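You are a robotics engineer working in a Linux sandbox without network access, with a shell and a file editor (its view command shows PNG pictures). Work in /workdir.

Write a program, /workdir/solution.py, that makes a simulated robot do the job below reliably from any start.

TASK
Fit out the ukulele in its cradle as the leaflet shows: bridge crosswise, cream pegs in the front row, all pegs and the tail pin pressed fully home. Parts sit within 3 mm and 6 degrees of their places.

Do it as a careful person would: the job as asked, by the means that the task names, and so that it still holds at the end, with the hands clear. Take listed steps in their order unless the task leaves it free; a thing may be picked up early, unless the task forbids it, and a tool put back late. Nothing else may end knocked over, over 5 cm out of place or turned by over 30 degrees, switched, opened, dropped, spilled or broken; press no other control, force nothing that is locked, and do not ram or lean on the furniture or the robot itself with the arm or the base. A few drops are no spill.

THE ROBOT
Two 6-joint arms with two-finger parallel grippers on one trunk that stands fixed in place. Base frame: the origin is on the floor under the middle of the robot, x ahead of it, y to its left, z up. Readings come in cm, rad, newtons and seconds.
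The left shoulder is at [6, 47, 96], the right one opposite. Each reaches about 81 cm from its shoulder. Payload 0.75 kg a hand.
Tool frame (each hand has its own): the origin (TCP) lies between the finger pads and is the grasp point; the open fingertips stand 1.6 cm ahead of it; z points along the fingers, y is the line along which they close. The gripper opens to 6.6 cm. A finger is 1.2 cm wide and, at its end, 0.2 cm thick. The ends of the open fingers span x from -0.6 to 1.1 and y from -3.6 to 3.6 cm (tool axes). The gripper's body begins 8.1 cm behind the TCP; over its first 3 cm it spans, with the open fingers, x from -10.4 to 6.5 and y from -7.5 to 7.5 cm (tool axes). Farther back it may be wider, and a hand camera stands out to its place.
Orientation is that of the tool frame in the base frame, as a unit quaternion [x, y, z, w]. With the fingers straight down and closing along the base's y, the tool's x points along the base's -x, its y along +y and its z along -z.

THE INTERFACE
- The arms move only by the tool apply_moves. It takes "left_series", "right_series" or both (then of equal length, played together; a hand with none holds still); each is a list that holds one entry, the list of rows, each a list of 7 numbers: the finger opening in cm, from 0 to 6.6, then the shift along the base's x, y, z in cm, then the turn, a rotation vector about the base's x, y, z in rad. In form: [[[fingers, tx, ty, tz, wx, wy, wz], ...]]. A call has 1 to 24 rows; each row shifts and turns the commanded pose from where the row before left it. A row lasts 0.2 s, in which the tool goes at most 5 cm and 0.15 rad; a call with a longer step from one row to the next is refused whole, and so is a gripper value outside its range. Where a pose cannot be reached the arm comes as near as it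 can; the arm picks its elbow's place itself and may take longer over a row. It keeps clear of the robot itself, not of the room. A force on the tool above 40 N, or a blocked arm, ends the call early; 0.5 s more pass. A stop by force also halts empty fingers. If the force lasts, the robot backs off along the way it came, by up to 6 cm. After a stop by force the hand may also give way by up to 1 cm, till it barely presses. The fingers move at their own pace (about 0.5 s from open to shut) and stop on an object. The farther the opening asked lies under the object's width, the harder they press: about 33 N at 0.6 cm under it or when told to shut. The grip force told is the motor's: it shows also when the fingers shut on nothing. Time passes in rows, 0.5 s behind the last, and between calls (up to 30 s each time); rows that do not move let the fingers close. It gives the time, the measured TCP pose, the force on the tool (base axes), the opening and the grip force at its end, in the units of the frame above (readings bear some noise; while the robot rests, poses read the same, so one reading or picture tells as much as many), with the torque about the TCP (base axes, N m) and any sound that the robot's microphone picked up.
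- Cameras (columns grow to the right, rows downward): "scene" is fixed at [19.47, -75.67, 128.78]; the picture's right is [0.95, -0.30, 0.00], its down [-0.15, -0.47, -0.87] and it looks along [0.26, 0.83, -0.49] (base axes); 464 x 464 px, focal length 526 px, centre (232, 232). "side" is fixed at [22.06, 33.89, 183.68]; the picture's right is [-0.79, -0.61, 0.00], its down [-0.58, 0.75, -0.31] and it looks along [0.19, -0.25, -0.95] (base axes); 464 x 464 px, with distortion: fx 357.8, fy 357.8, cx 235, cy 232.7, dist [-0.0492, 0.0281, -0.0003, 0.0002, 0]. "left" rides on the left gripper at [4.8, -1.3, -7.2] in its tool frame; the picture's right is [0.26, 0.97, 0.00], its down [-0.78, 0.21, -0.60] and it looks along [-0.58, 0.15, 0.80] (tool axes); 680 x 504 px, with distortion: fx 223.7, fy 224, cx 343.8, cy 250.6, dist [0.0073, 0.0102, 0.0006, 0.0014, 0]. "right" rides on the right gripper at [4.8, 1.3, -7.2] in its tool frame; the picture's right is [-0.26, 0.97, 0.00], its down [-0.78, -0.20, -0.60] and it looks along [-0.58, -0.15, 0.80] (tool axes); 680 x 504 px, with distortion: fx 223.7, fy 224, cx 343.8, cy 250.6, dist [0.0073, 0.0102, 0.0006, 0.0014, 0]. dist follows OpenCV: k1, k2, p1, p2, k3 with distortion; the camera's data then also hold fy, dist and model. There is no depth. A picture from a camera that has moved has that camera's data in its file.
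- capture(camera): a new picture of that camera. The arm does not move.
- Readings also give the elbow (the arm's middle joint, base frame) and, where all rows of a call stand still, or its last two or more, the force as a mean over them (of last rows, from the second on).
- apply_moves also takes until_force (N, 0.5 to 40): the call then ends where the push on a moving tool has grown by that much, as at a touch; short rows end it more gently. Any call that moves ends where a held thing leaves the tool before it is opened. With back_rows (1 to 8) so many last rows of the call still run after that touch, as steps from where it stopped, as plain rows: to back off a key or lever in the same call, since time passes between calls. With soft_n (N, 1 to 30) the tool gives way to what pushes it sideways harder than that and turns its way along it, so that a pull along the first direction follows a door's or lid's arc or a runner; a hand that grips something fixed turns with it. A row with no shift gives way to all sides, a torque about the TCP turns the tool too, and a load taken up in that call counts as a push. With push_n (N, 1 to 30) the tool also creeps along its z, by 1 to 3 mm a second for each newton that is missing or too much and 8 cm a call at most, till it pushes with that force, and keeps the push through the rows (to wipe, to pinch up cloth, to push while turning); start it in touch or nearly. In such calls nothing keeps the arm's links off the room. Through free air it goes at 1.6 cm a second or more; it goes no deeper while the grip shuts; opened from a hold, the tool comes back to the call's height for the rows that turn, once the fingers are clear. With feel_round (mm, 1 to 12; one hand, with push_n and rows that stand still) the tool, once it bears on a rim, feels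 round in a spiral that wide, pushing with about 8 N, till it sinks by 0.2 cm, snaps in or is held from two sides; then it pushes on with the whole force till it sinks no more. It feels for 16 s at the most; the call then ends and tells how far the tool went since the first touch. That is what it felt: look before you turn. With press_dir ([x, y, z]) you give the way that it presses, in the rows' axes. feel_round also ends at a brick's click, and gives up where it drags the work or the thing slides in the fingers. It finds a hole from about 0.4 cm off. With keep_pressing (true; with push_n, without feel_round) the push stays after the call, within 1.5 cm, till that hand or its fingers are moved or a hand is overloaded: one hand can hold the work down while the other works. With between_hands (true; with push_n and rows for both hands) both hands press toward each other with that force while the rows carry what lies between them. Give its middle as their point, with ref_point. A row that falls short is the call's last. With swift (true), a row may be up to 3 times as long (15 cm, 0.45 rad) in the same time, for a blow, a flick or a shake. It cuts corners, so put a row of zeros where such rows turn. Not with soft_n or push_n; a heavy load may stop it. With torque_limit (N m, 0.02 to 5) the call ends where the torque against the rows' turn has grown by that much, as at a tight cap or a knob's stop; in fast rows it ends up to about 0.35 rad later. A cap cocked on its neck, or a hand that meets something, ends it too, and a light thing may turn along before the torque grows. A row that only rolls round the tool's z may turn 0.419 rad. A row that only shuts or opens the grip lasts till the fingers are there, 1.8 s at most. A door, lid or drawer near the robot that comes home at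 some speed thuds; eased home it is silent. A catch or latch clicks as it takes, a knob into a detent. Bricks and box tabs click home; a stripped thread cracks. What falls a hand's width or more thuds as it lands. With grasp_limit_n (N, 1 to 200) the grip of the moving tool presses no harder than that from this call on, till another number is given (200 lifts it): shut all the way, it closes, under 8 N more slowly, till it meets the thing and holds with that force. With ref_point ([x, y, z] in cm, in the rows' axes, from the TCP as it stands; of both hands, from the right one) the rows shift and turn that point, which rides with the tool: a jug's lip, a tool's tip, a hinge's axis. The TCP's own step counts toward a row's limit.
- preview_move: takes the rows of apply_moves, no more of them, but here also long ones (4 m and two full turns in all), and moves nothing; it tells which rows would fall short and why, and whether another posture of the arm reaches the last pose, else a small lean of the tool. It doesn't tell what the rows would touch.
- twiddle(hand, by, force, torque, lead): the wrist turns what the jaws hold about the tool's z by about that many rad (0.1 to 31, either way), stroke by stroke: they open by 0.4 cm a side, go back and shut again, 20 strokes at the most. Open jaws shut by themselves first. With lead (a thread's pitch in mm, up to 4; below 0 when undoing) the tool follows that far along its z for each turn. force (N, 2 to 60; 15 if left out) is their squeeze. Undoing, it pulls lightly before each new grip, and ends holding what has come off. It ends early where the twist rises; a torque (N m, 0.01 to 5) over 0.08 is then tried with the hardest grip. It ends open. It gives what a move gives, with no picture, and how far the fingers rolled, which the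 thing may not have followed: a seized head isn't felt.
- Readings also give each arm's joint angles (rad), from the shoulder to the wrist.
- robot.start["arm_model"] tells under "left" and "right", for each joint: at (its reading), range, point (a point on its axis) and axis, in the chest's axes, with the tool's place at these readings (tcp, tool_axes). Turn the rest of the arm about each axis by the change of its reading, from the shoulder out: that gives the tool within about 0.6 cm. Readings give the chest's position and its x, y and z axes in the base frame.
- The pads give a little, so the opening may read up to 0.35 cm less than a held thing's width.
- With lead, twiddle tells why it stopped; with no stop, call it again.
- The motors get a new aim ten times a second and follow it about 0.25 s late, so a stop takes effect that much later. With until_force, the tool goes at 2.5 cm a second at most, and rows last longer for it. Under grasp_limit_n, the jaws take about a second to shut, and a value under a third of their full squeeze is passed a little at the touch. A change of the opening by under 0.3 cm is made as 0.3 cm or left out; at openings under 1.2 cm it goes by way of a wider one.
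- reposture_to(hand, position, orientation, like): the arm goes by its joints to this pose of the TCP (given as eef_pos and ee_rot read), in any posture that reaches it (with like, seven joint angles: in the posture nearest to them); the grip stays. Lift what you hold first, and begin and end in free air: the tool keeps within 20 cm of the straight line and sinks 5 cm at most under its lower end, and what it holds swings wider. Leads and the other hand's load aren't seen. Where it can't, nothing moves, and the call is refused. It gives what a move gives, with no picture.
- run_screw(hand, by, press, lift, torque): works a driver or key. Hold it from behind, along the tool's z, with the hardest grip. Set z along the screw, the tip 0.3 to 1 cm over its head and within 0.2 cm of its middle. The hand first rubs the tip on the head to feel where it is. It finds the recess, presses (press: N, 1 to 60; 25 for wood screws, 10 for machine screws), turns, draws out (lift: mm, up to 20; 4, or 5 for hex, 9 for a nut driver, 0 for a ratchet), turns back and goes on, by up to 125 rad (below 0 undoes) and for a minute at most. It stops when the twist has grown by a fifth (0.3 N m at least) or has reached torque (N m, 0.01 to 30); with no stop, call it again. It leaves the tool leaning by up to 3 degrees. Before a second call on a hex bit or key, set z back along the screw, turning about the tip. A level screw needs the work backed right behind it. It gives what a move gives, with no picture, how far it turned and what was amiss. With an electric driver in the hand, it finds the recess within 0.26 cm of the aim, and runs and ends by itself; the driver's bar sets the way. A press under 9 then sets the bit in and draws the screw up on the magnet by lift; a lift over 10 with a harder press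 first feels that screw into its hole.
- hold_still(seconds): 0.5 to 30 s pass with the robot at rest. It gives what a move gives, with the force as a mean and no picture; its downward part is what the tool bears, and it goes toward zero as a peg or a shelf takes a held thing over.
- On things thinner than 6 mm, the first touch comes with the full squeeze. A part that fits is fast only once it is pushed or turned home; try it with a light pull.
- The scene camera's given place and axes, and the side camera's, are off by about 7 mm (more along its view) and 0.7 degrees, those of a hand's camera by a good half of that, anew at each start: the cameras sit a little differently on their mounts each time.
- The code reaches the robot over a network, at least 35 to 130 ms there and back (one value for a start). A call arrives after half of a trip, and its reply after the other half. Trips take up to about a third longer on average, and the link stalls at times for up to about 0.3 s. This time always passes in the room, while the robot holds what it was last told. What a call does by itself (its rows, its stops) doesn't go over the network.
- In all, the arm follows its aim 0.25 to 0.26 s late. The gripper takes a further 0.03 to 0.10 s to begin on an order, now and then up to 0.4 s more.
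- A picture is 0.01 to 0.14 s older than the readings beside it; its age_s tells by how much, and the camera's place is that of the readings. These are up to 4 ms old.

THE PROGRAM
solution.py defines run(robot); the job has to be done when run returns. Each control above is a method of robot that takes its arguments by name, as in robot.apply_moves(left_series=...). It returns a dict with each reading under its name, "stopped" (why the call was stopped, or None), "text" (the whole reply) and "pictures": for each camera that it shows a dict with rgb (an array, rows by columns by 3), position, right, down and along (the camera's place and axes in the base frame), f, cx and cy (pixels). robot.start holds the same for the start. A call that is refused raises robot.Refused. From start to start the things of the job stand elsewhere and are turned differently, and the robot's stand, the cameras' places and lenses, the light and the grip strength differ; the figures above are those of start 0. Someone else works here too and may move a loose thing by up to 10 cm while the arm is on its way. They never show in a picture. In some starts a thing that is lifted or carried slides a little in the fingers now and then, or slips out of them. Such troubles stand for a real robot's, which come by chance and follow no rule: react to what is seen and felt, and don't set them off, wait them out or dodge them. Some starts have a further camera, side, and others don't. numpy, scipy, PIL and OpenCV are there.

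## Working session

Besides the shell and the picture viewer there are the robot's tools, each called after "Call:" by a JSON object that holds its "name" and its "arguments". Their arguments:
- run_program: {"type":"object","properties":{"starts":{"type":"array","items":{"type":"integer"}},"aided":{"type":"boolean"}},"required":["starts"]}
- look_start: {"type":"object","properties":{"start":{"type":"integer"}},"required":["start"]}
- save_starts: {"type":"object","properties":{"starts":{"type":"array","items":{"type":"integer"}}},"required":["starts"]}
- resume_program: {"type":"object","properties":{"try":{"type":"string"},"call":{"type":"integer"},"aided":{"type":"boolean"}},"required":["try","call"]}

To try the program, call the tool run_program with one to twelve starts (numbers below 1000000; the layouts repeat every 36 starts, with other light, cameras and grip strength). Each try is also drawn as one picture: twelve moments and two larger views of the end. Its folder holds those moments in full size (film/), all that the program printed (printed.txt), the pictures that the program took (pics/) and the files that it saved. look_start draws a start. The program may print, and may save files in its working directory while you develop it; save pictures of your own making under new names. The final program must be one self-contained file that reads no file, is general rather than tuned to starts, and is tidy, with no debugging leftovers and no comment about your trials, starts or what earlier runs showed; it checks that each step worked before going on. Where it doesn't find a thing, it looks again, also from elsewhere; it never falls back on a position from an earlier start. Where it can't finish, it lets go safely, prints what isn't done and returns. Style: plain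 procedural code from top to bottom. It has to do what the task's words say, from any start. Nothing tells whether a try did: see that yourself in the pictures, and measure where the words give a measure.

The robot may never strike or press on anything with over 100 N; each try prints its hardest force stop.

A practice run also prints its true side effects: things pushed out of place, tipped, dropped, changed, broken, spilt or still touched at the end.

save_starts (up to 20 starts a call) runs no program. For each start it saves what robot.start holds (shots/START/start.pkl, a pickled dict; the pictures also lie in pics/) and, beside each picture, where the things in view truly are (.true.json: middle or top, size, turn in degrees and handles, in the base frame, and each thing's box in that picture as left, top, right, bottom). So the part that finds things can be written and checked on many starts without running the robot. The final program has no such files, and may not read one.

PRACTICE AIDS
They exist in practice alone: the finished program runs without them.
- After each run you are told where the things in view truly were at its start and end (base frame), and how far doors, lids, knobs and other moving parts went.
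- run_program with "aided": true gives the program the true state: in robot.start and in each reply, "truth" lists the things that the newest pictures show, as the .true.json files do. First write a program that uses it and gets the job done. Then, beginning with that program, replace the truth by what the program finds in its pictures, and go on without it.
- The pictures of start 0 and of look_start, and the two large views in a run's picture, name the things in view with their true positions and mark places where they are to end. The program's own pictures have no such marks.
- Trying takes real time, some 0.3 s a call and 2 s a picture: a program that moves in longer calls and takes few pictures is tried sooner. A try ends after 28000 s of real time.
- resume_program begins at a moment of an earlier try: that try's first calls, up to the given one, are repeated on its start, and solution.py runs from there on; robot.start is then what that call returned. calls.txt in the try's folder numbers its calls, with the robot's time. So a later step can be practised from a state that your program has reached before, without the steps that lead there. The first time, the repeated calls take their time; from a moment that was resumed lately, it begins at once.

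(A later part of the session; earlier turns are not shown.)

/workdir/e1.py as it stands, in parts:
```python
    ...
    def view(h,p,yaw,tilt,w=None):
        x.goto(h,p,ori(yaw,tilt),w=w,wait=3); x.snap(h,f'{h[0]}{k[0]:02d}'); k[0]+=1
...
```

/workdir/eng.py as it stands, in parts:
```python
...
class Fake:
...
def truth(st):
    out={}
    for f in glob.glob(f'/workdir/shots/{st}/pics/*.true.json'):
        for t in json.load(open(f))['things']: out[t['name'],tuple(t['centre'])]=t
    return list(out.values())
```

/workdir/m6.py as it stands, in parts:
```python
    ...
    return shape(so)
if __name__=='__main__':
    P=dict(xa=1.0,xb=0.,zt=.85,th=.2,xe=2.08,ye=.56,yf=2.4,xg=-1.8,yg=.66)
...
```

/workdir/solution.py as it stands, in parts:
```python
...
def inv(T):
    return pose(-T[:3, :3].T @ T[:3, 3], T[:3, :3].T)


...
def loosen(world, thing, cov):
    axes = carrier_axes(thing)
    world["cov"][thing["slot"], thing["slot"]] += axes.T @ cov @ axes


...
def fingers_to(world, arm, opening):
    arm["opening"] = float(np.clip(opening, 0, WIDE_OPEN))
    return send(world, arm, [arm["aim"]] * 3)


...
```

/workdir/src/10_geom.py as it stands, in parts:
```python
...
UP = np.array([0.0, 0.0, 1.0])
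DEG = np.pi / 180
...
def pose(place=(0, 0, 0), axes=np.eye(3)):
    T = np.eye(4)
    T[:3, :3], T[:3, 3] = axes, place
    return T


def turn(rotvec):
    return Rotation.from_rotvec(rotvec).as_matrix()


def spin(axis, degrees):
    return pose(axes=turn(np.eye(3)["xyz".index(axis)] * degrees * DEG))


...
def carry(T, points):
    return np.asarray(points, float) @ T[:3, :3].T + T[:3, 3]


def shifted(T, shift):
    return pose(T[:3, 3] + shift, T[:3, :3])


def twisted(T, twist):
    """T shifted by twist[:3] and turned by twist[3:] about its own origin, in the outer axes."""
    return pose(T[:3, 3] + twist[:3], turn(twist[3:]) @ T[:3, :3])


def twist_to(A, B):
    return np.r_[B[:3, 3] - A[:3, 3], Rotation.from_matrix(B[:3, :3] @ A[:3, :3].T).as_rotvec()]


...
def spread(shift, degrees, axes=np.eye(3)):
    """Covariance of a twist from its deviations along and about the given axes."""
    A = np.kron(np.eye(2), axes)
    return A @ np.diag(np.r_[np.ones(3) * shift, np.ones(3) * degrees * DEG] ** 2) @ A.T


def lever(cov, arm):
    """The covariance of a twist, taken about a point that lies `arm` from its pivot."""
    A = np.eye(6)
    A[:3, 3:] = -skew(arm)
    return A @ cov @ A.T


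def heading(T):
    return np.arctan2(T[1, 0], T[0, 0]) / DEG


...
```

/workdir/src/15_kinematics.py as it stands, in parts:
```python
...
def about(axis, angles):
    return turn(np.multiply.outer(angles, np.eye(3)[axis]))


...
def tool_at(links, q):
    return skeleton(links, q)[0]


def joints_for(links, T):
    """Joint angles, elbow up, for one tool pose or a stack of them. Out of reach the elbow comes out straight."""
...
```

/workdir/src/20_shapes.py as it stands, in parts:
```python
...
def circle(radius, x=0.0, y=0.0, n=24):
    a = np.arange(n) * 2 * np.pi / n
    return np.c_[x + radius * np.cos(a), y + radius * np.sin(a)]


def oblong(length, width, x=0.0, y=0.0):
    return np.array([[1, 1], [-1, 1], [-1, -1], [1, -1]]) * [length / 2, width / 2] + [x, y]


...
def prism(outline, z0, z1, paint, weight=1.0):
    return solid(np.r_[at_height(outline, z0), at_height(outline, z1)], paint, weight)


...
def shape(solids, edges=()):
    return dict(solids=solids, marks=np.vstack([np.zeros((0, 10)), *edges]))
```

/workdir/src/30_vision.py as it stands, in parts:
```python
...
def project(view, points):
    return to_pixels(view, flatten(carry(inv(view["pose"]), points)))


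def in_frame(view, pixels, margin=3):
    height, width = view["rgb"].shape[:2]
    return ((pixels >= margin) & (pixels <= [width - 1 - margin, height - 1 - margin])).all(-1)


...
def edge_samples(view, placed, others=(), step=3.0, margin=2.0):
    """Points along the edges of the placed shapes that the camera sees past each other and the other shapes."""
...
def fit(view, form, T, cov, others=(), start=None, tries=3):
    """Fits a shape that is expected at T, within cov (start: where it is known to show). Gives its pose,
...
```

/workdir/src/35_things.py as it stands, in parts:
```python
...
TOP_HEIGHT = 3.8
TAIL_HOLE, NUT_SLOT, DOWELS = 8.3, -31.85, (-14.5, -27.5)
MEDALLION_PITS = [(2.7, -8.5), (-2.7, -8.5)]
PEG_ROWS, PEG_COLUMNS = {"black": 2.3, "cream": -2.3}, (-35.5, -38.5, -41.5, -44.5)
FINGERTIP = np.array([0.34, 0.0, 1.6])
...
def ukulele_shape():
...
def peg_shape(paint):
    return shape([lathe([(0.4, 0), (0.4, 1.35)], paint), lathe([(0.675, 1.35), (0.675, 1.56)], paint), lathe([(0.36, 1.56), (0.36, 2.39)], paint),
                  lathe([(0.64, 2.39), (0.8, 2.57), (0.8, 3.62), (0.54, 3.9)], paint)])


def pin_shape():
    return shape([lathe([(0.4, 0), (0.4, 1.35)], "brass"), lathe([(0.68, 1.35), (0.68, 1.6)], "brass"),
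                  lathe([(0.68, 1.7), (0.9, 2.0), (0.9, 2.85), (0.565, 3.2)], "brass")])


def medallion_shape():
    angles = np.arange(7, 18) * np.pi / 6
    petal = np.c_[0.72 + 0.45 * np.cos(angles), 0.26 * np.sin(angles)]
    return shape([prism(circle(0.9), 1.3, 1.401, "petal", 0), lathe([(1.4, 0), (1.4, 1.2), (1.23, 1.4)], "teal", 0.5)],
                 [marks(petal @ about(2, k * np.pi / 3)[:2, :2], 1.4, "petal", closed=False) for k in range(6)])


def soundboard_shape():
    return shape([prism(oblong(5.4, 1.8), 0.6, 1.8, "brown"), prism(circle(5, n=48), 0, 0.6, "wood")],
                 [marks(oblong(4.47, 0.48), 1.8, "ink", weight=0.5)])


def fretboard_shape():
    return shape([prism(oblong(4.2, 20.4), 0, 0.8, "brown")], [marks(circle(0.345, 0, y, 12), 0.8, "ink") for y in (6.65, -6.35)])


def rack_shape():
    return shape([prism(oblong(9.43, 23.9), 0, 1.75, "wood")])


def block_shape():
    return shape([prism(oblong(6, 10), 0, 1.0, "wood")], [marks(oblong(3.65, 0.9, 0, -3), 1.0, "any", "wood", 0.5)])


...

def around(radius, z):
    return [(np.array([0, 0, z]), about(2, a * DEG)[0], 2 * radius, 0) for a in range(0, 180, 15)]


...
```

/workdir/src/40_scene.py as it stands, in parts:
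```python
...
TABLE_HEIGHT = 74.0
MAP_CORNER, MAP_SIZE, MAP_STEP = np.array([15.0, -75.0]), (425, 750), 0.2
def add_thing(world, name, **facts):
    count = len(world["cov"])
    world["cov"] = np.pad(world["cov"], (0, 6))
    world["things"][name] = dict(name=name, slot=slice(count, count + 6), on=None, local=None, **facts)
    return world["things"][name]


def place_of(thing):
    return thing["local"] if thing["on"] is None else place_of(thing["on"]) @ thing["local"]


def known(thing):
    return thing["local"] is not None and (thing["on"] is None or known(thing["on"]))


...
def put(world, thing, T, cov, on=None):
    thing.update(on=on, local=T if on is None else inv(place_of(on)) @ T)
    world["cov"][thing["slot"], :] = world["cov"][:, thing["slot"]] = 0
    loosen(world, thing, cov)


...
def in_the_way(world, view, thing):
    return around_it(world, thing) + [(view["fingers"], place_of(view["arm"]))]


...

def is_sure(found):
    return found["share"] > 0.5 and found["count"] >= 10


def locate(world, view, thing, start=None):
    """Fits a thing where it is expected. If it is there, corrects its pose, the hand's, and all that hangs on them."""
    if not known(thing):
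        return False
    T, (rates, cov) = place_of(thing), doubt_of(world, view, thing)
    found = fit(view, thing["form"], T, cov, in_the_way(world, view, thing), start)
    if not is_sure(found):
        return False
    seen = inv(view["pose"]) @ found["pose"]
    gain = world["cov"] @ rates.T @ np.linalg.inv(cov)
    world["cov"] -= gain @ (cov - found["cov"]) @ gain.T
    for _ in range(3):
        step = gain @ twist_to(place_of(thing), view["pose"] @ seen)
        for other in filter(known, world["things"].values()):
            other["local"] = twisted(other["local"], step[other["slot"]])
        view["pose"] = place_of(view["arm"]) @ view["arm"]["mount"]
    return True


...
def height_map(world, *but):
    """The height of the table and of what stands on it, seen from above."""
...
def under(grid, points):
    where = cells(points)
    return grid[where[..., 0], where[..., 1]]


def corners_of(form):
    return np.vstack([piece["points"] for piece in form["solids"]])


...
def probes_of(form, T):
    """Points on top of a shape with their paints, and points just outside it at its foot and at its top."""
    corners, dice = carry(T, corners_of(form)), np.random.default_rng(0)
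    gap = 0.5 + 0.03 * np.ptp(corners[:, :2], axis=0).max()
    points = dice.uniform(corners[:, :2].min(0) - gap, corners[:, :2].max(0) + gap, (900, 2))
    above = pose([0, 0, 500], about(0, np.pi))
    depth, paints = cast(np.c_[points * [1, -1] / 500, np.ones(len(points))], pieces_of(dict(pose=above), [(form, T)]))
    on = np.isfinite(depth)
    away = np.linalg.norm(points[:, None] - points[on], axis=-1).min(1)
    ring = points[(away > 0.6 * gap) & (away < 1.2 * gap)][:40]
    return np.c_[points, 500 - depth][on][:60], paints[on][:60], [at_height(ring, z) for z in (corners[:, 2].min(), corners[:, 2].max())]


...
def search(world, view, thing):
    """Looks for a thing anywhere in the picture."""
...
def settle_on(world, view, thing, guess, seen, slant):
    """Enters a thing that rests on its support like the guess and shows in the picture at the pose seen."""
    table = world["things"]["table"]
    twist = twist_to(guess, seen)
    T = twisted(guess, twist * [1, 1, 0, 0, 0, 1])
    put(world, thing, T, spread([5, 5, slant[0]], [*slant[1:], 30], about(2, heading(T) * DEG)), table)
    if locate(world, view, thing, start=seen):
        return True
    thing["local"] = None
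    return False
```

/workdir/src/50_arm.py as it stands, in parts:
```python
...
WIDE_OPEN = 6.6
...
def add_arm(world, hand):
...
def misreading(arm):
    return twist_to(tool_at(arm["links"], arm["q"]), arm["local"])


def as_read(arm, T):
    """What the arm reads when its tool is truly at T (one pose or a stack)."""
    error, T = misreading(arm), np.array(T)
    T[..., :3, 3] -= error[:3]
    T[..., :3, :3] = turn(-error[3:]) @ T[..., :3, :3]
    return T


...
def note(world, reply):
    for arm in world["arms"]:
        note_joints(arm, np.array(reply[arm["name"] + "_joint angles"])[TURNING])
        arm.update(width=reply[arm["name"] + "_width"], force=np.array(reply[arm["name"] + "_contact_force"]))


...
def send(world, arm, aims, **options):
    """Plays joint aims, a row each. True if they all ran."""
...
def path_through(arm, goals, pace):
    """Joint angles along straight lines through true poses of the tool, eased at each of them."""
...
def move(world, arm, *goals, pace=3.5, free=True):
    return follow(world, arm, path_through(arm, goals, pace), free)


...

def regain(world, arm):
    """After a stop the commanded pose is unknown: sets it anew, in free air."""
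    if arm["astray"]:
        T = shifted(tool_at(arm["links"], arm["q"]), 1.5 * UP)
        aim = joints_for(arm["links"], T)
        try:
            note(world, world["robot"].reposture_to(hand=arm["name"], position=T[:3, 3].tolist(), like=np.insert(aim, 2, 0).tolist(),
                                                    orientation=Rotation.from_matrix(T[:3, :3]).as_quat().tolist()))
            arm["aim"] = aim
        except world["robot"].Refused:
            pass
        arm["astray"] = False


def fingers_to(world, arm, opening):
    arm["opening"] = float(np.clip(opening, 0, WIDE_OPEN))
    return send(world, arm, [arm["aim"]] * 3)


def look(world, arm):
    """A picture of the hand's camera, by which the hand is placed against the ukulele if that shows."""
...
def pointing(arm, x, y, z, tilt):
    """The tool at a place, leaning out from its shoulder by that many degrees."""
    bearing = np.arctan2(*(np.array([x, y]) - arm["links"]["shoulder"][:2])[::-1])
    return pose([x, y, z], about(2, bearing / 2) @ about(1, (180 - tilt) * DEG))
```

```bash
cd /workdir && python3 - <<'E'
s=open('src/35_things.py').read()
a=s.index('def around(')
s=s[:a]+'''def across(axis, width, heights, drawback=0.0):
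    return [(np.array([0, 0, z]), np.eye(3)["xy".index(axis)], width, drawback + 0.3 * k) for k, z in enumerate(heights)]


# Per kind: its shape; the ways it can lie (turn about x, and the turn about z after which it looks the same); where to
# pinch it (point, closing direction, width, drawback); the step between turns that fit alike; and how deep it sits in its seat.
KINDS = {
    "ukulele": dict(form=ukulele_shape(), lies=[(0, 360)], raised=TOP_HEIGHT - 2.5),
    "rack": dict(form=rack_shape(), lies=[(0, 180)]),
    "block": dict(form=block_shape(), lies=[(0, 360)]),
    "soundboard": dict(form=soundboard_shape(), lies=[(0, 180)], alike=180, depth=0.6,
                       pinches=across("y", 1.8, [1.1]) + across("x", 5.4, [1.1], 0.6)),
    "fretboard": dict(form=fretboard_shape(), lies=[(0, 360)], alike=360, depth=0.9, raised=0.4, slant=np.array([0.4, 3, 10]),
                      pinches=[(np.array([0, y, 0.4]), np.eye(3)[0], 4.2, (y / 6) ** 2) for y in range(-8, 9, 2)]),
    "nut": dict(form=shape([prism(oblong(3.6, 0.8), 0, 1.8, "ebony")]), lies=[(0, 180), (90, 180)], alike=180, depth=0.6,
                pinches=across("y", 0.8, [1.1, 1.4]) + across("x", 3.6, [1.1, 1.4], 0.6)),
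    "saddle": dict(form=shape([prism(oblong(4.4, 0.4), 0, 1.9, "cream")]), lies=[(0, 180), (90, 180)], alike=180, depth=0.6,
                   pinches=across("y", 0.4, [1.2]) + across("x", 4.4, [1.2], 0.6)),
    "medallion": dict(form=medallion_shape(), lies=[(0, 60)], alike=15, depth=0.5, pinches=across("x", 2.8, [0.85])),
    "tail pin": dict(form=pin_shape(), lies=[(0, 15), (82, 360)], alike=15, depth=1.35, pinches=across("x", 1.8, [2.2])),
    "cream peg": dict(form=peg_shape("cream"), lies=[(0, 15), (82, 360)], alike=15, depth=1.35, pinches=across("x", 1.6, [2.75])),
    "black peg": dict(form=peg_shape("ebony"), lies=[(0, 15), (82, 360)], alike=15, depth=1.35, pinches=across("x", 1.6, [2.75])),
}


'''
s=s.replace('prism(oblong(5.4, 1.8), 0.6, 1.8, "brown"), prism(circle(5, n=48), 0, 0.6, "wood")','prism(oblong(5.4, 1.8), 0.6, 1.8, "brown", 1.5), prism(circle(5, n=48), 0, 0.6, "wood", 0.7)')
open('src/35_things.py','w').write(s)
s=open('src/40_scene.py').read()
s=s.replace('''    return np.c_[points, 500 - depth][on][:60], paints[on][:60], [''','''    rows = np.concatenate([np.flatnonzero(on & (paints == paint))[:40] for paint in np.unique(paints[on])])
    return np.c_[points, 500 - depth][rows], paints[rows], [''')
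s=s.replace('''def is_sure(found):
    return found["share"] > 0.5 and found["count"] >= 10


def locate(world, view, thing, start=None):''','''def locate(world, view, thing, least=0.55, start=None):''')
s=s.replace('''    if not is_sure(found):
        return False
    seen''','''    if found["share"] < least or found["count"] < 12:
        return False
    seen''')
s=s.rstrip()+'''


def in_plain_view(world, view, thing):
    shown = [len(edge_samples(view, [(thing["form"], place_of(thing))], others, 2.5)["pixels"]) for others in (in_the_way(world, view, thing), ())]
    return shown[0] > max(30, 0.6 * shown[1]) and in_frame(view, project(view, place_of(thing)[:3, 3]), 25)


def review(world, view, thing):
    """Checks a thing's place against the picture, and searches the picture for it if it is unknown or not where it was."""
    if locate(world, view, thing, least=0.8):
        return True
    if known(thing) and not in_plain_view(world, view, thing):
        return False
    if search(world, view, thing) or locate(world, view, thing):
        return True
    thing["local"] = None
    return False


'''
s=s.replace('''    table = world["things"]["table"]
    twist = twist_to(guess, seen)
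    T = twisted(guess, twist * [1, 1, 0, 0, 0, 1])
    put(world, thing, T, spread([5, 5, slant[0]], [*slant[1:], 30], about(2, heading(T) * DEG)), table)
    if locate(world, view, thing, start=seen):
        return True
    thing["local"] = None
    return False
''','''    T = twisted(guess, twist_to(guess, seen) * [1, 1, 0, 0, 0, 1])
    put(world, thing, T, spread([5, 5, slant[0]], [*slant[1:], 30], about(2, heading(T) * DEG)), world["things"]["table"])
    return locate(world, view, thing, start=seen)
''')
open('src/40_scene.py','w').write(s)
s=open('src/50_arm.py').read()
a=s.index('def regain'); b=s.index('def fingers_to')
s=s[:a]+'''def regain(world, arm):
    """After a stop the commanded pose is unknown: sets it anew, in free air."""
    for _ in range(3):
        if not arm["astray"]:
            return
        aim = joints_for(arm["links"], shifted(tool_at(arm["links"], arm["q"]), 1.5 * UP))
        aim[1:3] += max(0, 0.8 - aim[2]) * np.array([-0.55, 1])
        T = tool_at(arm["links"], aim)
        try:
            note(world, world["robot"].reposture_to(hand=arm["name"], position=T[:3, 3].tolist(), like=np.insert(aim, 2, 0).tolist(),
                                                    orientation=Rotation.from_matrix(T[:3, :3]).as_quat().tolist()))
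            arm.update(aim=aim, astray=False)
        except world["robot"].Refused:
            send(world, arm, [aim + [0, -0.15, 0.2, 0, 0, 0]])


'''+s[b:]
open('src/50_arm.py','w').write(s)
E
cat > src/60_plan.py <<'E'
# ---------------------------------------------------------------- choosing hand, grip and way

HOPELESS = 50.0
FINGER_ROOM = 0.5


def gripper_points(opening):
    """Points on the gripper in the tool's frame, and the room that each needs below it."""
    fingers = [(x, side * (opening / 2 + share * (0.18 + 0.44 * back)), 1.6 - back) for back in (0, 0.5, 1.2, 2.2, 3.5, 5, 7)
               for x in np.linspace(-0.165 - 0.36 * back, 0.84 + 0.2 * back, 3 + int(back)) for share in (0, 1) for side in (-1, 1)]
    body = [(x, y, z) for x in np.linspace(-10.4, 6.5, 9) for y in np.linspace(-7.5, 7.5, 8) for z in (-8.1, -15)]
    points = np.array(fingers + body)
    return points, 0.12 * (1.6 - points[:, 2])


def widened(heights, by):
    size = 2 * int(round(by / MAP_STEP)) + 1
    return cv2.dilate(heights, cv2.getStructuringElement(cv2.MORPH_ELLIPSE, (size, size)))


def headroom(heights, tools, points, room):
    """The least gap under the points of each of a stack of tools."""
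    placed = np.einsum("nij,kj->nki", tools[:, :3, :3], points) + tools[:, None, :3, 3]
    return (placed[..., 2] - under(heights, placed) - room).min(1)


def strain(arm, tools):
    """How awkward each of a stack of tool poses is for the arm."""
    total = 0
    for q in (joints_for(arm["links"], tools), joints_for(arm["links"], as_read(arm, tools))):
        inside = np.minimum(q - arm["links"]["limits"][:, 0], arm["links"]["limits"][:, 1] - q).min(-1)
        excess = [(0.95 - q[..., 2]) / 0.3, (0.6 - q[..., 2]) / 0.08, (0.7 - q[..., 4]) / 0.3, (np.abs(q[..., 3]) - 0.7) / 0.7,
                  (np.abs(q[..., 5]) - 1.2) / 1.5, (0.2 - inside) / 0.05]
        total = total + sum(np.maximum(e, 0) ** 2 for e in excess) / 2 + HOPELESS * ((q[..., 2] < 0.3) | (q[..., 4] < 0.2))
    return total


def grips_of(part):
    """Poses of the tool in the part's frame, the width that each pinches, and its drawback."""
    grips = []
    for point, closing, width, drawback in part["pinches"]:
        for y in (closing, -closing):
            for tilt in range(-60, 61, 5):
                axes = turn(-y * tilt * DEG) @ np.c_[np.cross(y, -UP), y, -UP]
                grips.append((pose(point - axes @ FINGERTIP, axes), width, drawback + ((tilt - 12) / (30 if tilt > 12 else 18)) ** 2))
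    return [np.array(column) for column in zip(*grips)]


def twins(part, T):
    return np.array([T @ spin("z", degrees) for degrees in range(0, 360, part["alike"])])


def grip_costs(arm, grips, poses, heights, spare):
    """The cost of each grip on a part at each pose, with the fingers that much wider open than the part."""
    tools = poses[:, None] @ grips[0]
    costs = strain(arm, tools) + 3 * np.maximum(tools[..., 2, 2] + 0.6, 0) ** 2 * 50 + (tools[..., 2, 1] / 0.15) ** 2 * (np.abs(tools[..., 2, 1]) > 0.4)
    for width in np.unique(grips[1]):
        rows = (costs < HOPELESS) & (grips[1] == width)
        for by, gap in ((0.2, 0.0), (0.6, 0.2)):
            room = headroom(widened(heights, by), tools[rows], *gripper_points(min(width + spare, WIDE_OPEN)))
            costs[rows] += np.minimum((np.maximum(gap - room, 0) / 0.1) ** 2, 2 * HOPELESS if gap == 0 else 1.5)
    return costs


def plan_transfer(world, part, goals):
    """The best hand and grip to take the part from where it is to one of the goals."""
    heights, grips, starts, plans = height_map(world, part), grips_of(part), twins(part, place_of(part)), []
    for arm in world["arms"]:
        picks, places = grip_costs(arm, grips, starts, heights, 2 * FINGER_ROOM), grip_costs(arm, grips, goals, heights, FINGER_ROOM)
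        total = picks.min(0) + places.min(0) + grips[2]
        k = total.argmin()
        plans.append(dict(arm=arm, grip=grips[0][k], width=grips[1][k], cost=total[k], start=starts[picks[:, k].argmin()], goal=goals[places[:, k].argmin()]))
    return min(plans, key=lambda plan: plan["cost"])


def travel(world, arm, goal, load=None):
    """Takes the hand to the goal, as high over the things as it and its load need."""
    regain(world, arm)
    points, room = gripper_points(arm["width"])
    if load is not None:
        corners = carry(load["local"], corners_of(load["form"]))
        points, room = np.r_[points, corners], np.r_[room, np.zeros(len(corners))]
    heights, here, best = widened(height_map(world, load), 1.5), arm["local"], None
    for level in max(here[2, 3], goal[2, 3]) + np.array([0, 2, 4, 7, 11, 16]):
        way = [shifted(T, (level - T[2, 3]) * UP) for T in (here, goal)]
        path = path_through(dict(arm, q=joints_for(arm["links"], as_read(arm, way[0])), local=way[0]), way[1:], 1.5)
        tools = np.array([twisted(tool_at(arm["links"], q), misreading(arm)) for q in path])
        gap = min(headroom(heights, tools, points, room).min(), 1.5)
        if best is None or gap > best[0] + 0.1:
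            best = gap, [T for T, end in zip(way, (here, goal)) if level - end[2, 3] > 0.5]
        if gap >= 1.5:
            break
    return move(world, arm, *best[1], goal)


E
cat > src/70_survey.py <<'E'
# ---------------------------------------------------------------- finding the things

# Places (x, y, z, tilt) from which a hand's camera takes in the table.
STATIONS = {"left": [(48, 10, 98, 15), (42, 5, 96, 0), (44, 36, 98, 0), (52, 36, 98, 25), (34, 28, 96, 0)],
            "right": [(48, -10, 98, 15), (42, -5, 96, 0), (44, -36, 98, 0), (52, -30, 98, 20), (34, -24, 96, 0)]}
PARKED = {"left": (36, 46, 102, 0), "right": (36, -46, 102, 0)}


def park(world, arm):
    if not arm.get("parked"):
        travel(world, arm, pointing(arm, *PARKED[arm["name"]]))
        arm["parked"] = True


def call_up(world, arm):
    """Gives an arm the table to itself."""
    for other in world["arms"]:
        if other is not arm:
            park(world, other)
    arm["parked"] = False


def stock(world, view, holder):
    """Enters what stands in a holder, which is turned whichever way round the picture bears out."""
    parts = [part for part in world["things"].values() if part.get("kept", [None])[0] is holder]
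    fingers = [(view["fingers"], place_of(view["arm"]))]
    ways = [holder["local"] @ spin("z", degrees) for degrees in range(0, 360, holder["lies"][0][1])]
    scores = [sum(fit(view, part["form"], place_of(holder["on"]) @ way @ part["kept"][1], spread(0.2, 1), fingers, tries=1)["share"] for part in parts)
              for way in ways]
    if max(scores) > 0.3 * len(parts):
        holder.update(local=ways[np.argmax(scores)], stocked=True)
        for part in parts:
            put(world, part, place_of(holder) @ part["kept"][1], lever(spread([0.04, 0.04, 0.02], [1.5, 1.5, 5]), -1.3 * UP), holder)


def take_stock(world, view):
    """Checks or finds all that stands free on the table."""
    for thing in world["things"].values():
        if "form" in thing and not thing.get("done") and (thing.get("handled") or "kept" not in thing):
            if thing["name"] == "ukulele" and view["placed"] or thing.get("stocked"):
                continue
            if review(world, view, thing) and thing["name"] in ("rack", "block"):
                stock(world, view, thing)


def survey(world, enough, jitter=0.0):
    """Looks over the table from one station after another till there is enough."""
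    for arm in world["arms"]:
        for k, (x, y, z, tilt) in enumerate(STATIONS[arm["name"]]):
            if enough(arm, k):
                break
            call_up(world, arm)
            travel(world, arm, pointing(arm, x + jitter, y + 2 * jitter, z - abs(jitter), tilt))
            take_stock(world, look(world, arm))


def set_up(robot):
    """The world before anything is seen: the table, the hands, and the parts with their seats, in the leaflet's order."""
    world = dict(robot=robot, things={}, cov=np.zeros((0, 0)), parts=[])
    put(world, add_thing(world, "table"), pose([50, 0, TABLE_HEIGHT]), spread([0, 0, 0.5], 0))
    world["arms"] = [add_arm(world, hand) for hand in ("left", "right")]
    ukulele, rack, block = (add_thing(world, name, **KINDS[name]) for name in ("ukulele", "rack", "block"))

    def add_part(name, kind, host, place, kept=None):
        part = add_thing(world, name, kind=kind, host=host, seat=pose(place), **KINDS[kind])
        if kept:
            part["kept"] = kept[0], pose(kept[1])
        world["parts"].append(part)
        return part

    soundboard = add_part("soundboard", "soundboard", ukulele, (0, 0, -0.6))
    add_part("fretboard", "fretboard", ukulele, (0, -21.15, 0))
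    add_part("nut", "nut", ukulele, (0, NUT_SLOT, -0.6))
    add_part("saddle", "saddle", soundboard, (0, 0, 1.2), (block, (0, 3, 0.5)))
    add_part("tail pin", "tail pin", ukulele, (0, TAIL_HOLE, -1.35), (rack, (0, -10, 0.4)))
    for k, (x, y) in enumerate(MEDALLION_PITS):
        add_part(f"medallion {k + 1}", "medallion", ukulele, (x, y, -0.5))
    for colour, x in PEG_ROWS.items():
        for k, y in enumerate(PEG_COLUMNS):
            add_part(f"{colour} peg {k + 1}", f"{colour} peg", ukulele, (x, y, -1.35), (rack, (2.75 * np.sign(x), 10 - 5 * k, 0.4)))
    return world


E
cat > t5.py <<'E'
from eng import *
def world_from_truth(st):
    start=pickle.load(open(f'shots/{st}/start.pkl','rb')); world=set_up(Fake(start)); th=world['things']; TR=truth(st)
    pin=[t for t in TR if 'pin' in t['name']]; sad=[t for t in TR if 'saddle' in t['name']]
    c=np.array(pin[0]['centre'][:2])+[16.25,39.8] if pin else np.array(sad[0]['centre'][:2])+[17,-39.2]
    P=lambda n,T,on=None: put(world,th[n],T,spread(.1,.1),on or th['table'])
    P('ukulele',pose([c[0],c[1]+18.25,77.8])); P('rack',pose([c[0]-16.25,c[1]-29.8,74])); P('block',pose([c[0]-17,c[1]+36.2,74]))
    for p in world['parts']:
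        if 'kept' in p: P(p['name'],place_of(p['kept'][0])@p['kept'][1],p['kept'][0])
    k=0
    for t in TR:
        for n in('soundboard','fretboard','nut','medallion'):
            if n in t['name']:
                T=shifted(spin('z',t['yaw']+90),t['centre'][:2]+[74])
                if n=='fretboard': T=T@spin('y',-t['tilt']); T[:3,3]=np.array(t['centre'])-0.45*T[:3,2]
                if n=='medallion':
                    k+=1; n+=f' {k}'
                    if k>2: continue
                P(n,T)
    return world
if __name__=='__main__':
  for st in map(int,sys.argv[1:]):
    world=world_from_truth(st); s=f'{st}: '; t0=time.time()
    for p in world['parts']:
        seat=place_of(p['host'])@p['seat']
        if known(p):
            pl=plan_transfer(world,p,twins(p,shifted(seat,0.2*UP))); T=pl['goal']@pl['grip']
            s+=f"{p['name'][:3]} {pl['arm']['name'][0]}{pl['cost']:.1f}/{np.arcsin(-T[2,0])/DEG:.0f}{'' if len(set(x[2] for x in p['pinches']))<2 else 'w%.1f'%pl['width']}  "
        put(world,p,seat,spread(.1,.1),p['host'])
    print(s,'%.1f'%(time.time()-t0))
E
python3 t5.py 0 1 3 12 15 27 29
```

```text
Traceback (most recent call last):
  File "/workdir/t5.py", line 27, in <module>
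    pl=plan_transfer(world,p,twins(p,shifted(seat,0.2*UP))); T=pl['goal']@pl['grip']
  File "/workdir/src/60_plan.py", line 69, in plan_transfer
    picks, places = grip_costs(arm, grips, starts, heights, 2 * FINGER_ROOM), grip_costs(arm, grips, goals, heights, FINGER_ROOM)
                    ~~~~~~~~~~^^^^^^^^^^^^^^^^^^^^^^^^^^^^^^^^^^^^^^^^^^^^^^
  File "/workdir/src/60_plan.py", line 56, in grip_costs
    costs = strain(arm, tools) + 3 * np.maximum(tools[..., 2, 2] + 0.6, 0) ** 2 * 50 + (tools[..., 2, 1] / 0.15) ** 2 * (np.abs(tools[..., 2, 1]) > 0.4)
            ~~~~~~^^^^^^^^^^^^
  File "/workdir/src/60_plan.py", line 30, in strain
    for q in (joints_for(arm["links"], tools), joints_for(arm["links"], as_read(arm, tools))):
              ~~~~~~~~~~^^^^^^^^^^^^^^^^^^^^^
  File "/workdir/src/15_kinematics.py", line 46, in joints_for
    M = np.swapaxes(about(2, bearing) @ about(1, -fore), -1, -2) @ T[..., :3, :3] @ WRIST_AXES.T
                    ~~~~~^^^^^^^^^^^^
  File "/workdir/src/15_kinematics.py", line 8, in about
    return turn(np.multiply.outer(angles, np.eye(3)[axis]))
  File "/workdir/src/10_geom.py", line 19, in turn
    return Rotation.from_rotvec(rotvec).as_matrix()
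           ~~~~~~~~~~~~~~~~~~~~^^^^^^^^
  File "scipy/spatial/transform/_rotation.pyx", line 1280, in scipy.spatial.transform._rotation.Rotation.from_rotvec
ValueError: Expected `rot_vec` to have shape (3,) or (N, 3), got (2, 100, 3)
```

```bash
cd /workdir && python3 - <<'E'
s=open('src/10_geom.py').read()
s=s.replace('''    return Rotation.from_rotvec(rotvec).as_matrix()''','''    return Rotation.from_rotvec(np.reshape(rotvec, (-1, 3))).as_matrix().reshape(np.shape(rotvec) + (3,))''')
open('src/10_geom.py','w').write(s)
s=open('src/60_plan.py').read()
s=s.replace('''    costs = strain(arm, tools) + 3 * np.maximum(tools[..., 2, 2] + 0.6, 0) ** 2 * 50 + (tools[..., 2, 1] / 0.15) ** 2 * (np.abs(tools[..., 2, 1]) > 0.4)
''','''    costs = strain(arm, tools) + HOPELESS * ((tools[..., 2, 2] > -0.45) | (np.abs(tools[..., 2, 1]) > 0.4))
''')
s=s.replace('''        for by, gap in ((0.2, 0.0), (0.6, 0.2)):''','''        for by, gap in ((0.2, 0.0), (0.6, 0.2)) if rows.any() else ():''')
open('src/60_plan.py','w').write(s)
E
python3 t5.py 0 1 3 12 15 27 29
```

```text
0: sou l0.1/15w1.8  fre l24.4/45  nut l167.7/5w0.8  sad l0.8/10w0.4  tai r169.5/5  med l0.7/25  med l0.1/15  bla r0.4/30  bla r0.2/25  bla r0.1/20  bla r0.1/20  cre r0.1/20  cre r0.0/15  cre r0.0/10  cre r0.0/10   2.0
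1: sou l0.9/20w5.4  fre l21.5/45  nut l167.8/5w0.8  sad l0.8/10w0.4  tai r169.6/5  med l0.5/25  med l0.1/15  bla r0.4/30  bla r0.2/25  bla r0.1/20  bla r0.1/20  cre r0.1/20  cre r0.0/15  cre r0.0/10  cre r0.0/10   1.9
3: sou l1.5/35w5.4  fre r0.3/10  nut l168.9/5w0.8  sad l1.4/25w0.4  tai r167.5/5  med r1.6/40  med l0.5/30  bla r0.0/10  bla r0.0/10  bla r0.1/10  bla r0.1/10  cre r0.1/10  cre r0.2/10  cre r0.2/10  cre r0.3/10   2.5
12: sou l1.7/35w5.4  fre r1.1/5  nut r22.3/50w3.6  sad l1.4/25w0.4  tai r167.4/5  med r2.5/40  med r0.4/25  bla r0.0/10  bla r0.0/10  bla r0.1/10  bla r0.1/10  cre r0.1/10  cre r0.2/10  cre r0.2/10  cre r0.3/10   2.5
15: sou l1.1/25w5.4  fre r0.4/5  nut r0.9/5w0.8  sad l1.3/25w0.4  tai r6.3/50  med r0.1/20  med l0.5/30  bla r0.2/10  bla r0.2/10  bla r0.2/10  bla r0.2/10  cre r0.4/10  cre r0.4/10  cre r0.5/10  cre r0.5/10   2.7
27: sou l0.1/20w1.8  fre r16.4/40  nut l168.4/5w0.8  sad l1.7/15w0.4  tai r169.0/5  med l1.1/35  med l0.4/20  bla r0.2/20  bla r0.1/20  bla r0.0/15  bla r0.0/15  cre r0.0/15  cre r0.0/10  cre r0.0/10  cre r0.1/10   2.1
29: sou l0.0/15w1.8  fre r0.6/25  nut l168.5/5w0.8  sad l1.1/20w4.4  tai r168.1/5  med l0.7/30  med l0.3/20  bla r0.0/10  bla r0.0/10  bla r0.0/10  bla r0.1/10  cre r0.1/10  cre r0.1/10  cre r0.2/10  cre r0.2/10   2.4
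```

```bash
cd /workdir && cat > src/75_hands.py <<'E'
# ---------------------------------------------------------------- taking and placing parts


def apart(A, B):
    twist = twist_to(A, B)
    return np.linalg.norm(twist[:3]), np.linalg.norm(twist[3:]) / DEG


def slackness(part, shift, degrees):
    """The covariance of a held part that may have slid or turned so much between the fingertips."""
    tool = part["on"]["local"]
    cov = spread(shift * np.array([1, 0.25, 1]), degrees * np.array([0.3, 1, 0.5]), tool[:3, :3])
    return lever(cov, place_of(part)[:3, 3] - carry(tool, FINGERTIP))


def see_held(world, part):
    """A look at a held part and at what lies under it. None if the part is no longer in the hand."""
    arm = part["on"]
    view = look(world, arm)
    if arm["width"] > part["pinched"] - 0.45:
        for shift, degrees, least in ((0.02, 0.7, 0.65), (0.3, 8, 0.6), (0.7, 20, 0.5)):
            loosen(world, part, slackness(part, shift, degrees))
            if locate(world, view, part, least):
                return view
    return None


def pick(world, part, plan):
    """Takes the part with the planned grip. False if it is not where the plan has it, or is not in the hand afterwards."""
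    arm, planned = plan["arm"], place_of(part)
    grip = inv(planned) @ plan["start"] @ plan["grip"]
    call_up(world, arm)
    arm["opening"] = min(plan["width"] + 2 * FINGER_ROOM + 0.2, WIDE_OPEN)
    travel(world, arm, shifted(planned @ grip, 5 * UP))
    if not review(world, look(world, arm), part):
        return False
    shift, degrees = apart(planned, place_of(part))
    if shift > 2 or degrees > 12:
        return False
    move(world, arm, shifted(place_of(part) @ grip, 1.8 * UP), pace=1.5)
    if not locate(world, look(world, arm), part):
        return False
    move(world, arm, place_of(part) @ grip, pace=1.0)
    fingers_to(world, arm, 0)
    part.update(handled=True, pinched=plan["width"])
    off = (inv(arm["local"]) @ place_of(part) @ grip)[:3, 3] * [1, 0, 1]
    put(world, part, arm["local"] @ pose(off) @ inv(grip), np.zeros((6, 6)), arm)
    loosen(world, part, slackness(part, 0.12, 3))
    lifted = shifted(arm["local"], 3.5 * UP)
    move(world, arm, lifted, pace=1.0, free=False)
    return see_held(world, part) is not None


def squared(part, goal):
    """The goal, turned about its axis as the part is if any turn fits."""
    if part["alike"] > 15:
        return goal
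    T = place_of(part)
    return pose(goal[:3, 3], turn(np.cross(T[:3, 2], goal[:3, 2])) @ T[:3, :3])


E
mkdir -p dev && cat > dev/hooks.py <<'E'


import pickle, time
LOG = []
_look, _fit = look, fit
def say(*a):
    print(*[np.round(x, 2).tolist() if isinstance(x, np.ndarray) else round(float(x), 2) if isinstance(x, (float, np.floating)) else x for x in a])
def snapshot(world):
    return {n: place_of(t) for n, t in world["things"].items() if known(t)}
def close_log(world):
    if LOG and "after" not in LOG[-1]:
        LOG[-1]["after"] = snapshot(world); LOG[-1]["cam"] = LOG[-1].pop("view")["pose"]
        pickle.dump(LOG[-1], open("look%03d.pkl" % (len(LOG) - 1), "wb")); LOG[-1] = dict(after=0)
def look(world, arm):
    close_log(world)
    robot = world["robot"]; cap = robot.capture; got = {}
    class R:
        def capture(s, camera):
            got["r"] = cap(camera=camera); return got["r"]
    world["robot"] = R()
    LOG.append(dict(fits=[], hand=arm["name"], width=arm["width"], before=snapshot(world)))
    try: view = _look(world, arm)
    finally: world["robot"] = robot
    pic = dict(got["r"]["pictures"][arm["name"]]); pic["rgb"] = cv2.imencode(".png", pic["rgb"])[1]
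    LOG[-1].update(picture=pic, view=view, q=arm["q"], truth=got["r"].get("truth"))
    world["truth"] = got["r"].get("truth")
    return view
def fit(view, form, T, cov, others=(), start=None, tries=3):
    f = _fit(view, form, T, cov, others, start, tries)
    if LOG and "fits" in LOG[-1]:
        kind = [k for k, v in KINDS.items() if v["form"] is form]
        LOG[-1]["fits"].append((kind[0] if kind else "fingers", T, cov, f))
    return f
_send = send
def send(world, arm, aims, **o):
    close_log(world)
    return _send(world, arm, aims, **o)
def shares():
    return " ".join("%s %.2f/%d" % (k[:3], f["share"], f["count"]) for k, _, _, f in LOG[-1].get("fits", [])[-3:])
E
cat > dev/x1.py <<'E'

def state(tag, world, part, goal):
    arm = part["on"]; T = place_of(part); d = inv(goal) @ T
    say(len(LOG) - 1, tag, T[:3, 3] - goal[:3, 3], "tilt", T[:2, 2] / DEG, "F", arm["force"].round(0), "w", arm["width"], "in hand", (inv(arm["local"]) @ T)[:3, 3], shares())

def run(robot):
    world = set_up(robot); th = world["things"]
    for arm in world["arms"]: regain(world, arm)
    survey(world, lambda arm, k: arm["name"] == "left" and k >= 1 or k >= 3)
    say({n: place_of(t)[:3, 3].round(1).tolist() for n, t in th.items() if known(t) and "peg" not in n})
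    for name, method in (("black peg 1", "peck"), ("black peg 2", "feel"), ("cream peg 3", "peck"), ("cream peg 4", "feel")):
        part = th[name]
        seat = lambda: place_of(part["host"]) @ part["seat"]
        plan = plan_transfer(world, part, twins(part, shifted(seat(), 0.2 * UP))); arm = plan["arm"]
        ok = pick(world, part, plan); say(name, method, ok, shares())
        if not ok: continue
        mouth = lambda: squared(part, shifted(seat(), part["depth"] * UP))
        travel(world, arm, shifted(plan["goal"], 3 * UP) @ inv(part["local"]), part)
        see_held(world, part); state("hover", world, part, mouth())
        move(world, arm, shifted(mouth(), 0.5 * UP) @ inv(part["local"]), pace=1.0)
        for _ in range(3):
            see_held(world, part); state("low", world, part, mouth())
            miss = mouth()[:3, 3] + 0.4 * UP - place_of(part)[:3, 3]
            if np.linalg.norm(miss[:2]) < 0.05: break
            move(world, arm, shifted(arm["local"], miss), pace=1.0)
        if method == "peck":
            for _ in range(4):
                miss = mouth()[:3, 3] - 0.5 * UP - place_of(part)[:3, 3]
                move(world, arm, shifted(arm["local"], miss), pace=0.3, free=False)
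                see_held(world, part); state("down", world, part, mouth())
                miss = mouth()[:3, 3] - place_of(part)[:3, 3]
                if miss[2] > 0.2: break
                move(world, arm, shifted(arm["local"], miss + 0.3 * UP), pace=0.3, free=False)
                see_held(world, part); state("up", world, part, mouth())
            miss = seat()[:3, 3] - 0.3 * UP - place_of(part)[:3, 3]
            move(world, arm, shifted(arm["local"], miss * UP), pace=0.3, free=False)
            see_held(world, part); state("deep", world, part, mouth())
        else:
            close_log(world)
            r = robot.apply_moves(**{arm["name"] + "_series": [[[0, 0, 0, 0, 0, 0, 0]] * 5]}, push_n=15, feel_round=3, press_dir=[0, 0, -1])
            note(world, r); arm.update(aim=arm["q"], astray=True); print([l for l in r["text"].split("\n") if not l.startswith(("left", "right", "chest"))])
            see_held(world, part); state("felt", world, part, mouth())
        T = place_of(part)
        fingers_to(world, arm, 2.3)
        put(world, part, T, spread(0.1, 3), part["host"])
        move(world, arm, shifted(arm["local"], 4 * UP), pace=1.0, free=False)
        locate(world, look(world, arm), part); say("left", place_of(part)[:3, 3] - seat()[:3, 3], shares())
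    close_log(world)
E
cat > b.sh <<'E'
#!/bin/bash
cd /workdir; cat src/*.py "$@" > solution.py; python3 -m pyflakes solution.py 2>/dev/null | head; python3 -c "import ast;ast.parse(open('solution.py').read())"
E
chmod +x b.sh; ./b.sh dev/hooks.py dev/x1.py
```

```text
(no output)
```

Call:
{"name": "run_program", "arguments": {"starts": [12]}}

```text
start 12: the program ran to its end; ended at 192 s after 90 calls; force stops 0; side effects: none; picture: runs/011_start12/film.png
truly, at the start (base frame, cm): round soundboard middle [49.8, 39.8, 74.9], turned -83.0 degrees; cream bone saddle middle [39.0, 28.5, 75.4], turned -90.0 degrees; black string nut middle [44.1, 16.9, 74.9], turned -127.0 degrees; dark fretboard middle [34.3, -8.7, 75.0], turned -90.0 degrees; shell medallion middle [33.4, 15.9, 74.7], turned -68.0 degrees; shell medallion middle [43.4, -11.3, 74.7], turned -21.0 degrees; cream tuning peg middle [37.0, -30.5, 76.3], turned -90.0 degrees; cream tuning peg middle [37.0, -35.5, 76.3], turned -90.0 degrees; cream tuning peg middle [37.0, -40.5, 76.3], turned -90.0 degrees; cream tuning peg middle [37.0, -45.5, 76.3], turned -90.0 degrees; black tuning peg middle [42.5, -30.5, 76.3], turned -90.0 degrees; black tuning peg middle [42.5, -35.5, 76.3], turned -90.0 degrees; black tuning peg middle [42.5, -40.5, 76.3], turned -90.0 degrees; black tuning peg middle [42.5, -45.5, 76.3], turned -90.0 degrees; brass tail pin middle [39.7, -50.5, 76.0], turned -90.0 degrees; ukulele body middle [56.0, -10.7, 76.9], turned -90.0 degrees
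truly, at the end (base frame, cm): round soundboard middle [49.8, 39.8, 74.9], turned -83.0 degrees; cream bone saddle middle [39.0, 28.5, 75.4], turned -90.0 degrees; black string nut middle [44.1, 16.9, 74.9], turned -127.0 degrees; dark fretboard middle [34.3, -8.7, 75.0], turned -90.0 degrees; shell medallion middle [33.4, 15.9, 74.7], turned -68.0 degrees; shell medallion middle [43.4, -11.3, 74.7], turned -21.0 degrees; cream tuning peg middle [37.0, -30.5, 76.3], turned -90.0 degrees; cream tuning peg middle [37.0, -35.5, 76.3], turned -90.0 degrees; cream tuning peg middle [37.0, -40.5, 76.3], turned -90.0 degrees; cream tuning peg middle [53.9, -37.2, 78.7], turned -44.0 degrees; black tuning peg middle [58.3, -28.1, 78.6], turned -29.0 degrees; black tuning peg middle [49.4, -38.5, 74.7], turned -41.0 degrees; black tuning peg middle [42.5, -40.5, 76.3], turned -90.0 degrees; black tuning peg middle [42.5, -45.5, 76.3], turned -90.0 degrees; brass tail pin middle [39.7, -50.5, 76.0], turned -90.0 degrees; ukulele body middle [55.9, -10.8, 76.9], turned -90.0 degrees
lt [0.73, 0.52] F [-31.0, -9.0, -1.0] w 1.45 in hand [0.91, -0.01, 4.22] uku 0.85/278 bla 0.68/38
8 low [-0.13, 0.11, 0.36] tilt [-0.14, -0.04] F [32.0, 10.0, -3.0] w 1.45 in hand [0.92, -0.01, 4.23] uku 0.85/311 bla 0.69/34
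9 low [-0.1, 0.17, 0.31] tilt [-0.48, -0.05] F [-5.0, -0.0, 1.0] w 1.45 in hand [0.93, -0.01, 4.23] uku 0.85/307 bla 0.70/35
10 low [-0.07, 0.13, 0.29] tilt [-0.62, 0.06] F [-11.0, -3.0, 1.0] w 1.45 in hand [0.94, -0.01, 4.24] uku 0.88/328 bla 0.67/33
11 down [-0.07, 0.04, -0.49] tilt [-1.16, -0.15] F [8.0, 3.0, 7.0] w 1.45 in hand [0.96, -0.02, 4.24] uku 0.84/288 bla 0.92/36
12 deep [-0.05, 0.05, -1.18] tilt [-1.95, -0.22] F [14.0, 4.0, 14.0] w 1.45 in hand [0.98, -0.01, 4.23] uku 0.83/289 bla 0.91/41
left [-0.05, 0.04, 0.13] uku 0.82/326 bla 0.86/43
black peg 2 feel True uku 0.77/184 bla 0.65/36
17 hover [-0.27, 0.04, 1.84] tilt [0.05, -0.08] F [-21.0, -5.0, 0.0] w 1.43 in hand [0.9, -0.04, 4.28] uku 0.86/271 bla 0.66/29
18 low [0.13, -0.03, 0.56] tilt [-0.38, 0.27] F [-17.0, -3.0, 3.0] w 1.43 in hand [0.88, -0.04, 4.32] uku 0.82/259 bla 0.63/29 bla 0.67/30
19 low [-0.09, 0.01, 0.34] tilt [0.44, 1.82] F [25.0, 5.0, -3.0] w 1.43 in hand [0.91, -0.04, 4.36] uku 0.87/267 bla 0.64/28 bla 0.61/27
20 low [0.1, 0.55, 0.52] tilt [-2.14, -9.17] F [-21.0, -4.0, 0.0] w 1.43 in hand [0.4, -0.03, 4.31] uku 0.87/273 bla 0.51/24 bla 0.69/29
['time: 126.7', 'the right tool went since the first touch: [-0.16, -0.42, -0.52]']
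21 felt [0.71, 1.81, 1.5] tilt [-7.15, -47.16] F [-18.0, -5.0, 13.0] w 1.43 in hand [-1.88, -0.08, 2.75] bla 0.20/9 bla 0.60/25 bla 0.61/25
left [0.71, 1.81, 2.85] uku 0.81/228 bla 0.00/0
cream peg 3 peck False uku 0.49/156 cre 0.54/29
cream peg 4 feel True uku 0.00/0 cre 0.53/31 cre 0.61/35
28 hover [-0.61, 0.0, 1.5] tilt [1.76, 1.32] F [5.0, 1.0, 7.0] w 1.43 in hand [0.97, 0.06, 4.17] uku 0.90/286 cre 0.76/47
29 low [-0.13, 0.0, 0.31] tilt [0.31, 0.34] F [5.0, 1.0, 5.0] w 1.43 in hand [0.99, 0.06, 4.12] uku 0.84/280 cre 0.79/49
30 low [-0.24, -0.1, 0.27] tilt [0.72, 0.51] F [-16.0, -3.0, 0.0] w 1.43 in hand [1.0, 0.07, 4.09] uku 0.84/280 cre 0.79/48
31 low [-0.13, 0.02, 0.35] tilt [1.07, 0.47] F [-18.0, -4.0, 1.0] w 1.43 in hand [1.0, 0.06, 4.08] uku 0.85/277 cre 0.77/47
['time: 188.5', 'the right tool went since the first touch: [0.09, -0.01, -0.64]']
32 felt [-0.05, 0.03, -0.95] tilt [4.76, -0.09] F [-8.0, 1.0, 13.0] w 1.43 in hand [1.04, 0.06, 4.06] uku 0.80/273 cre 0.80/45
left [-0.01, -0.01, 0.41] uku 0.73/231 cre 0.98/52
```

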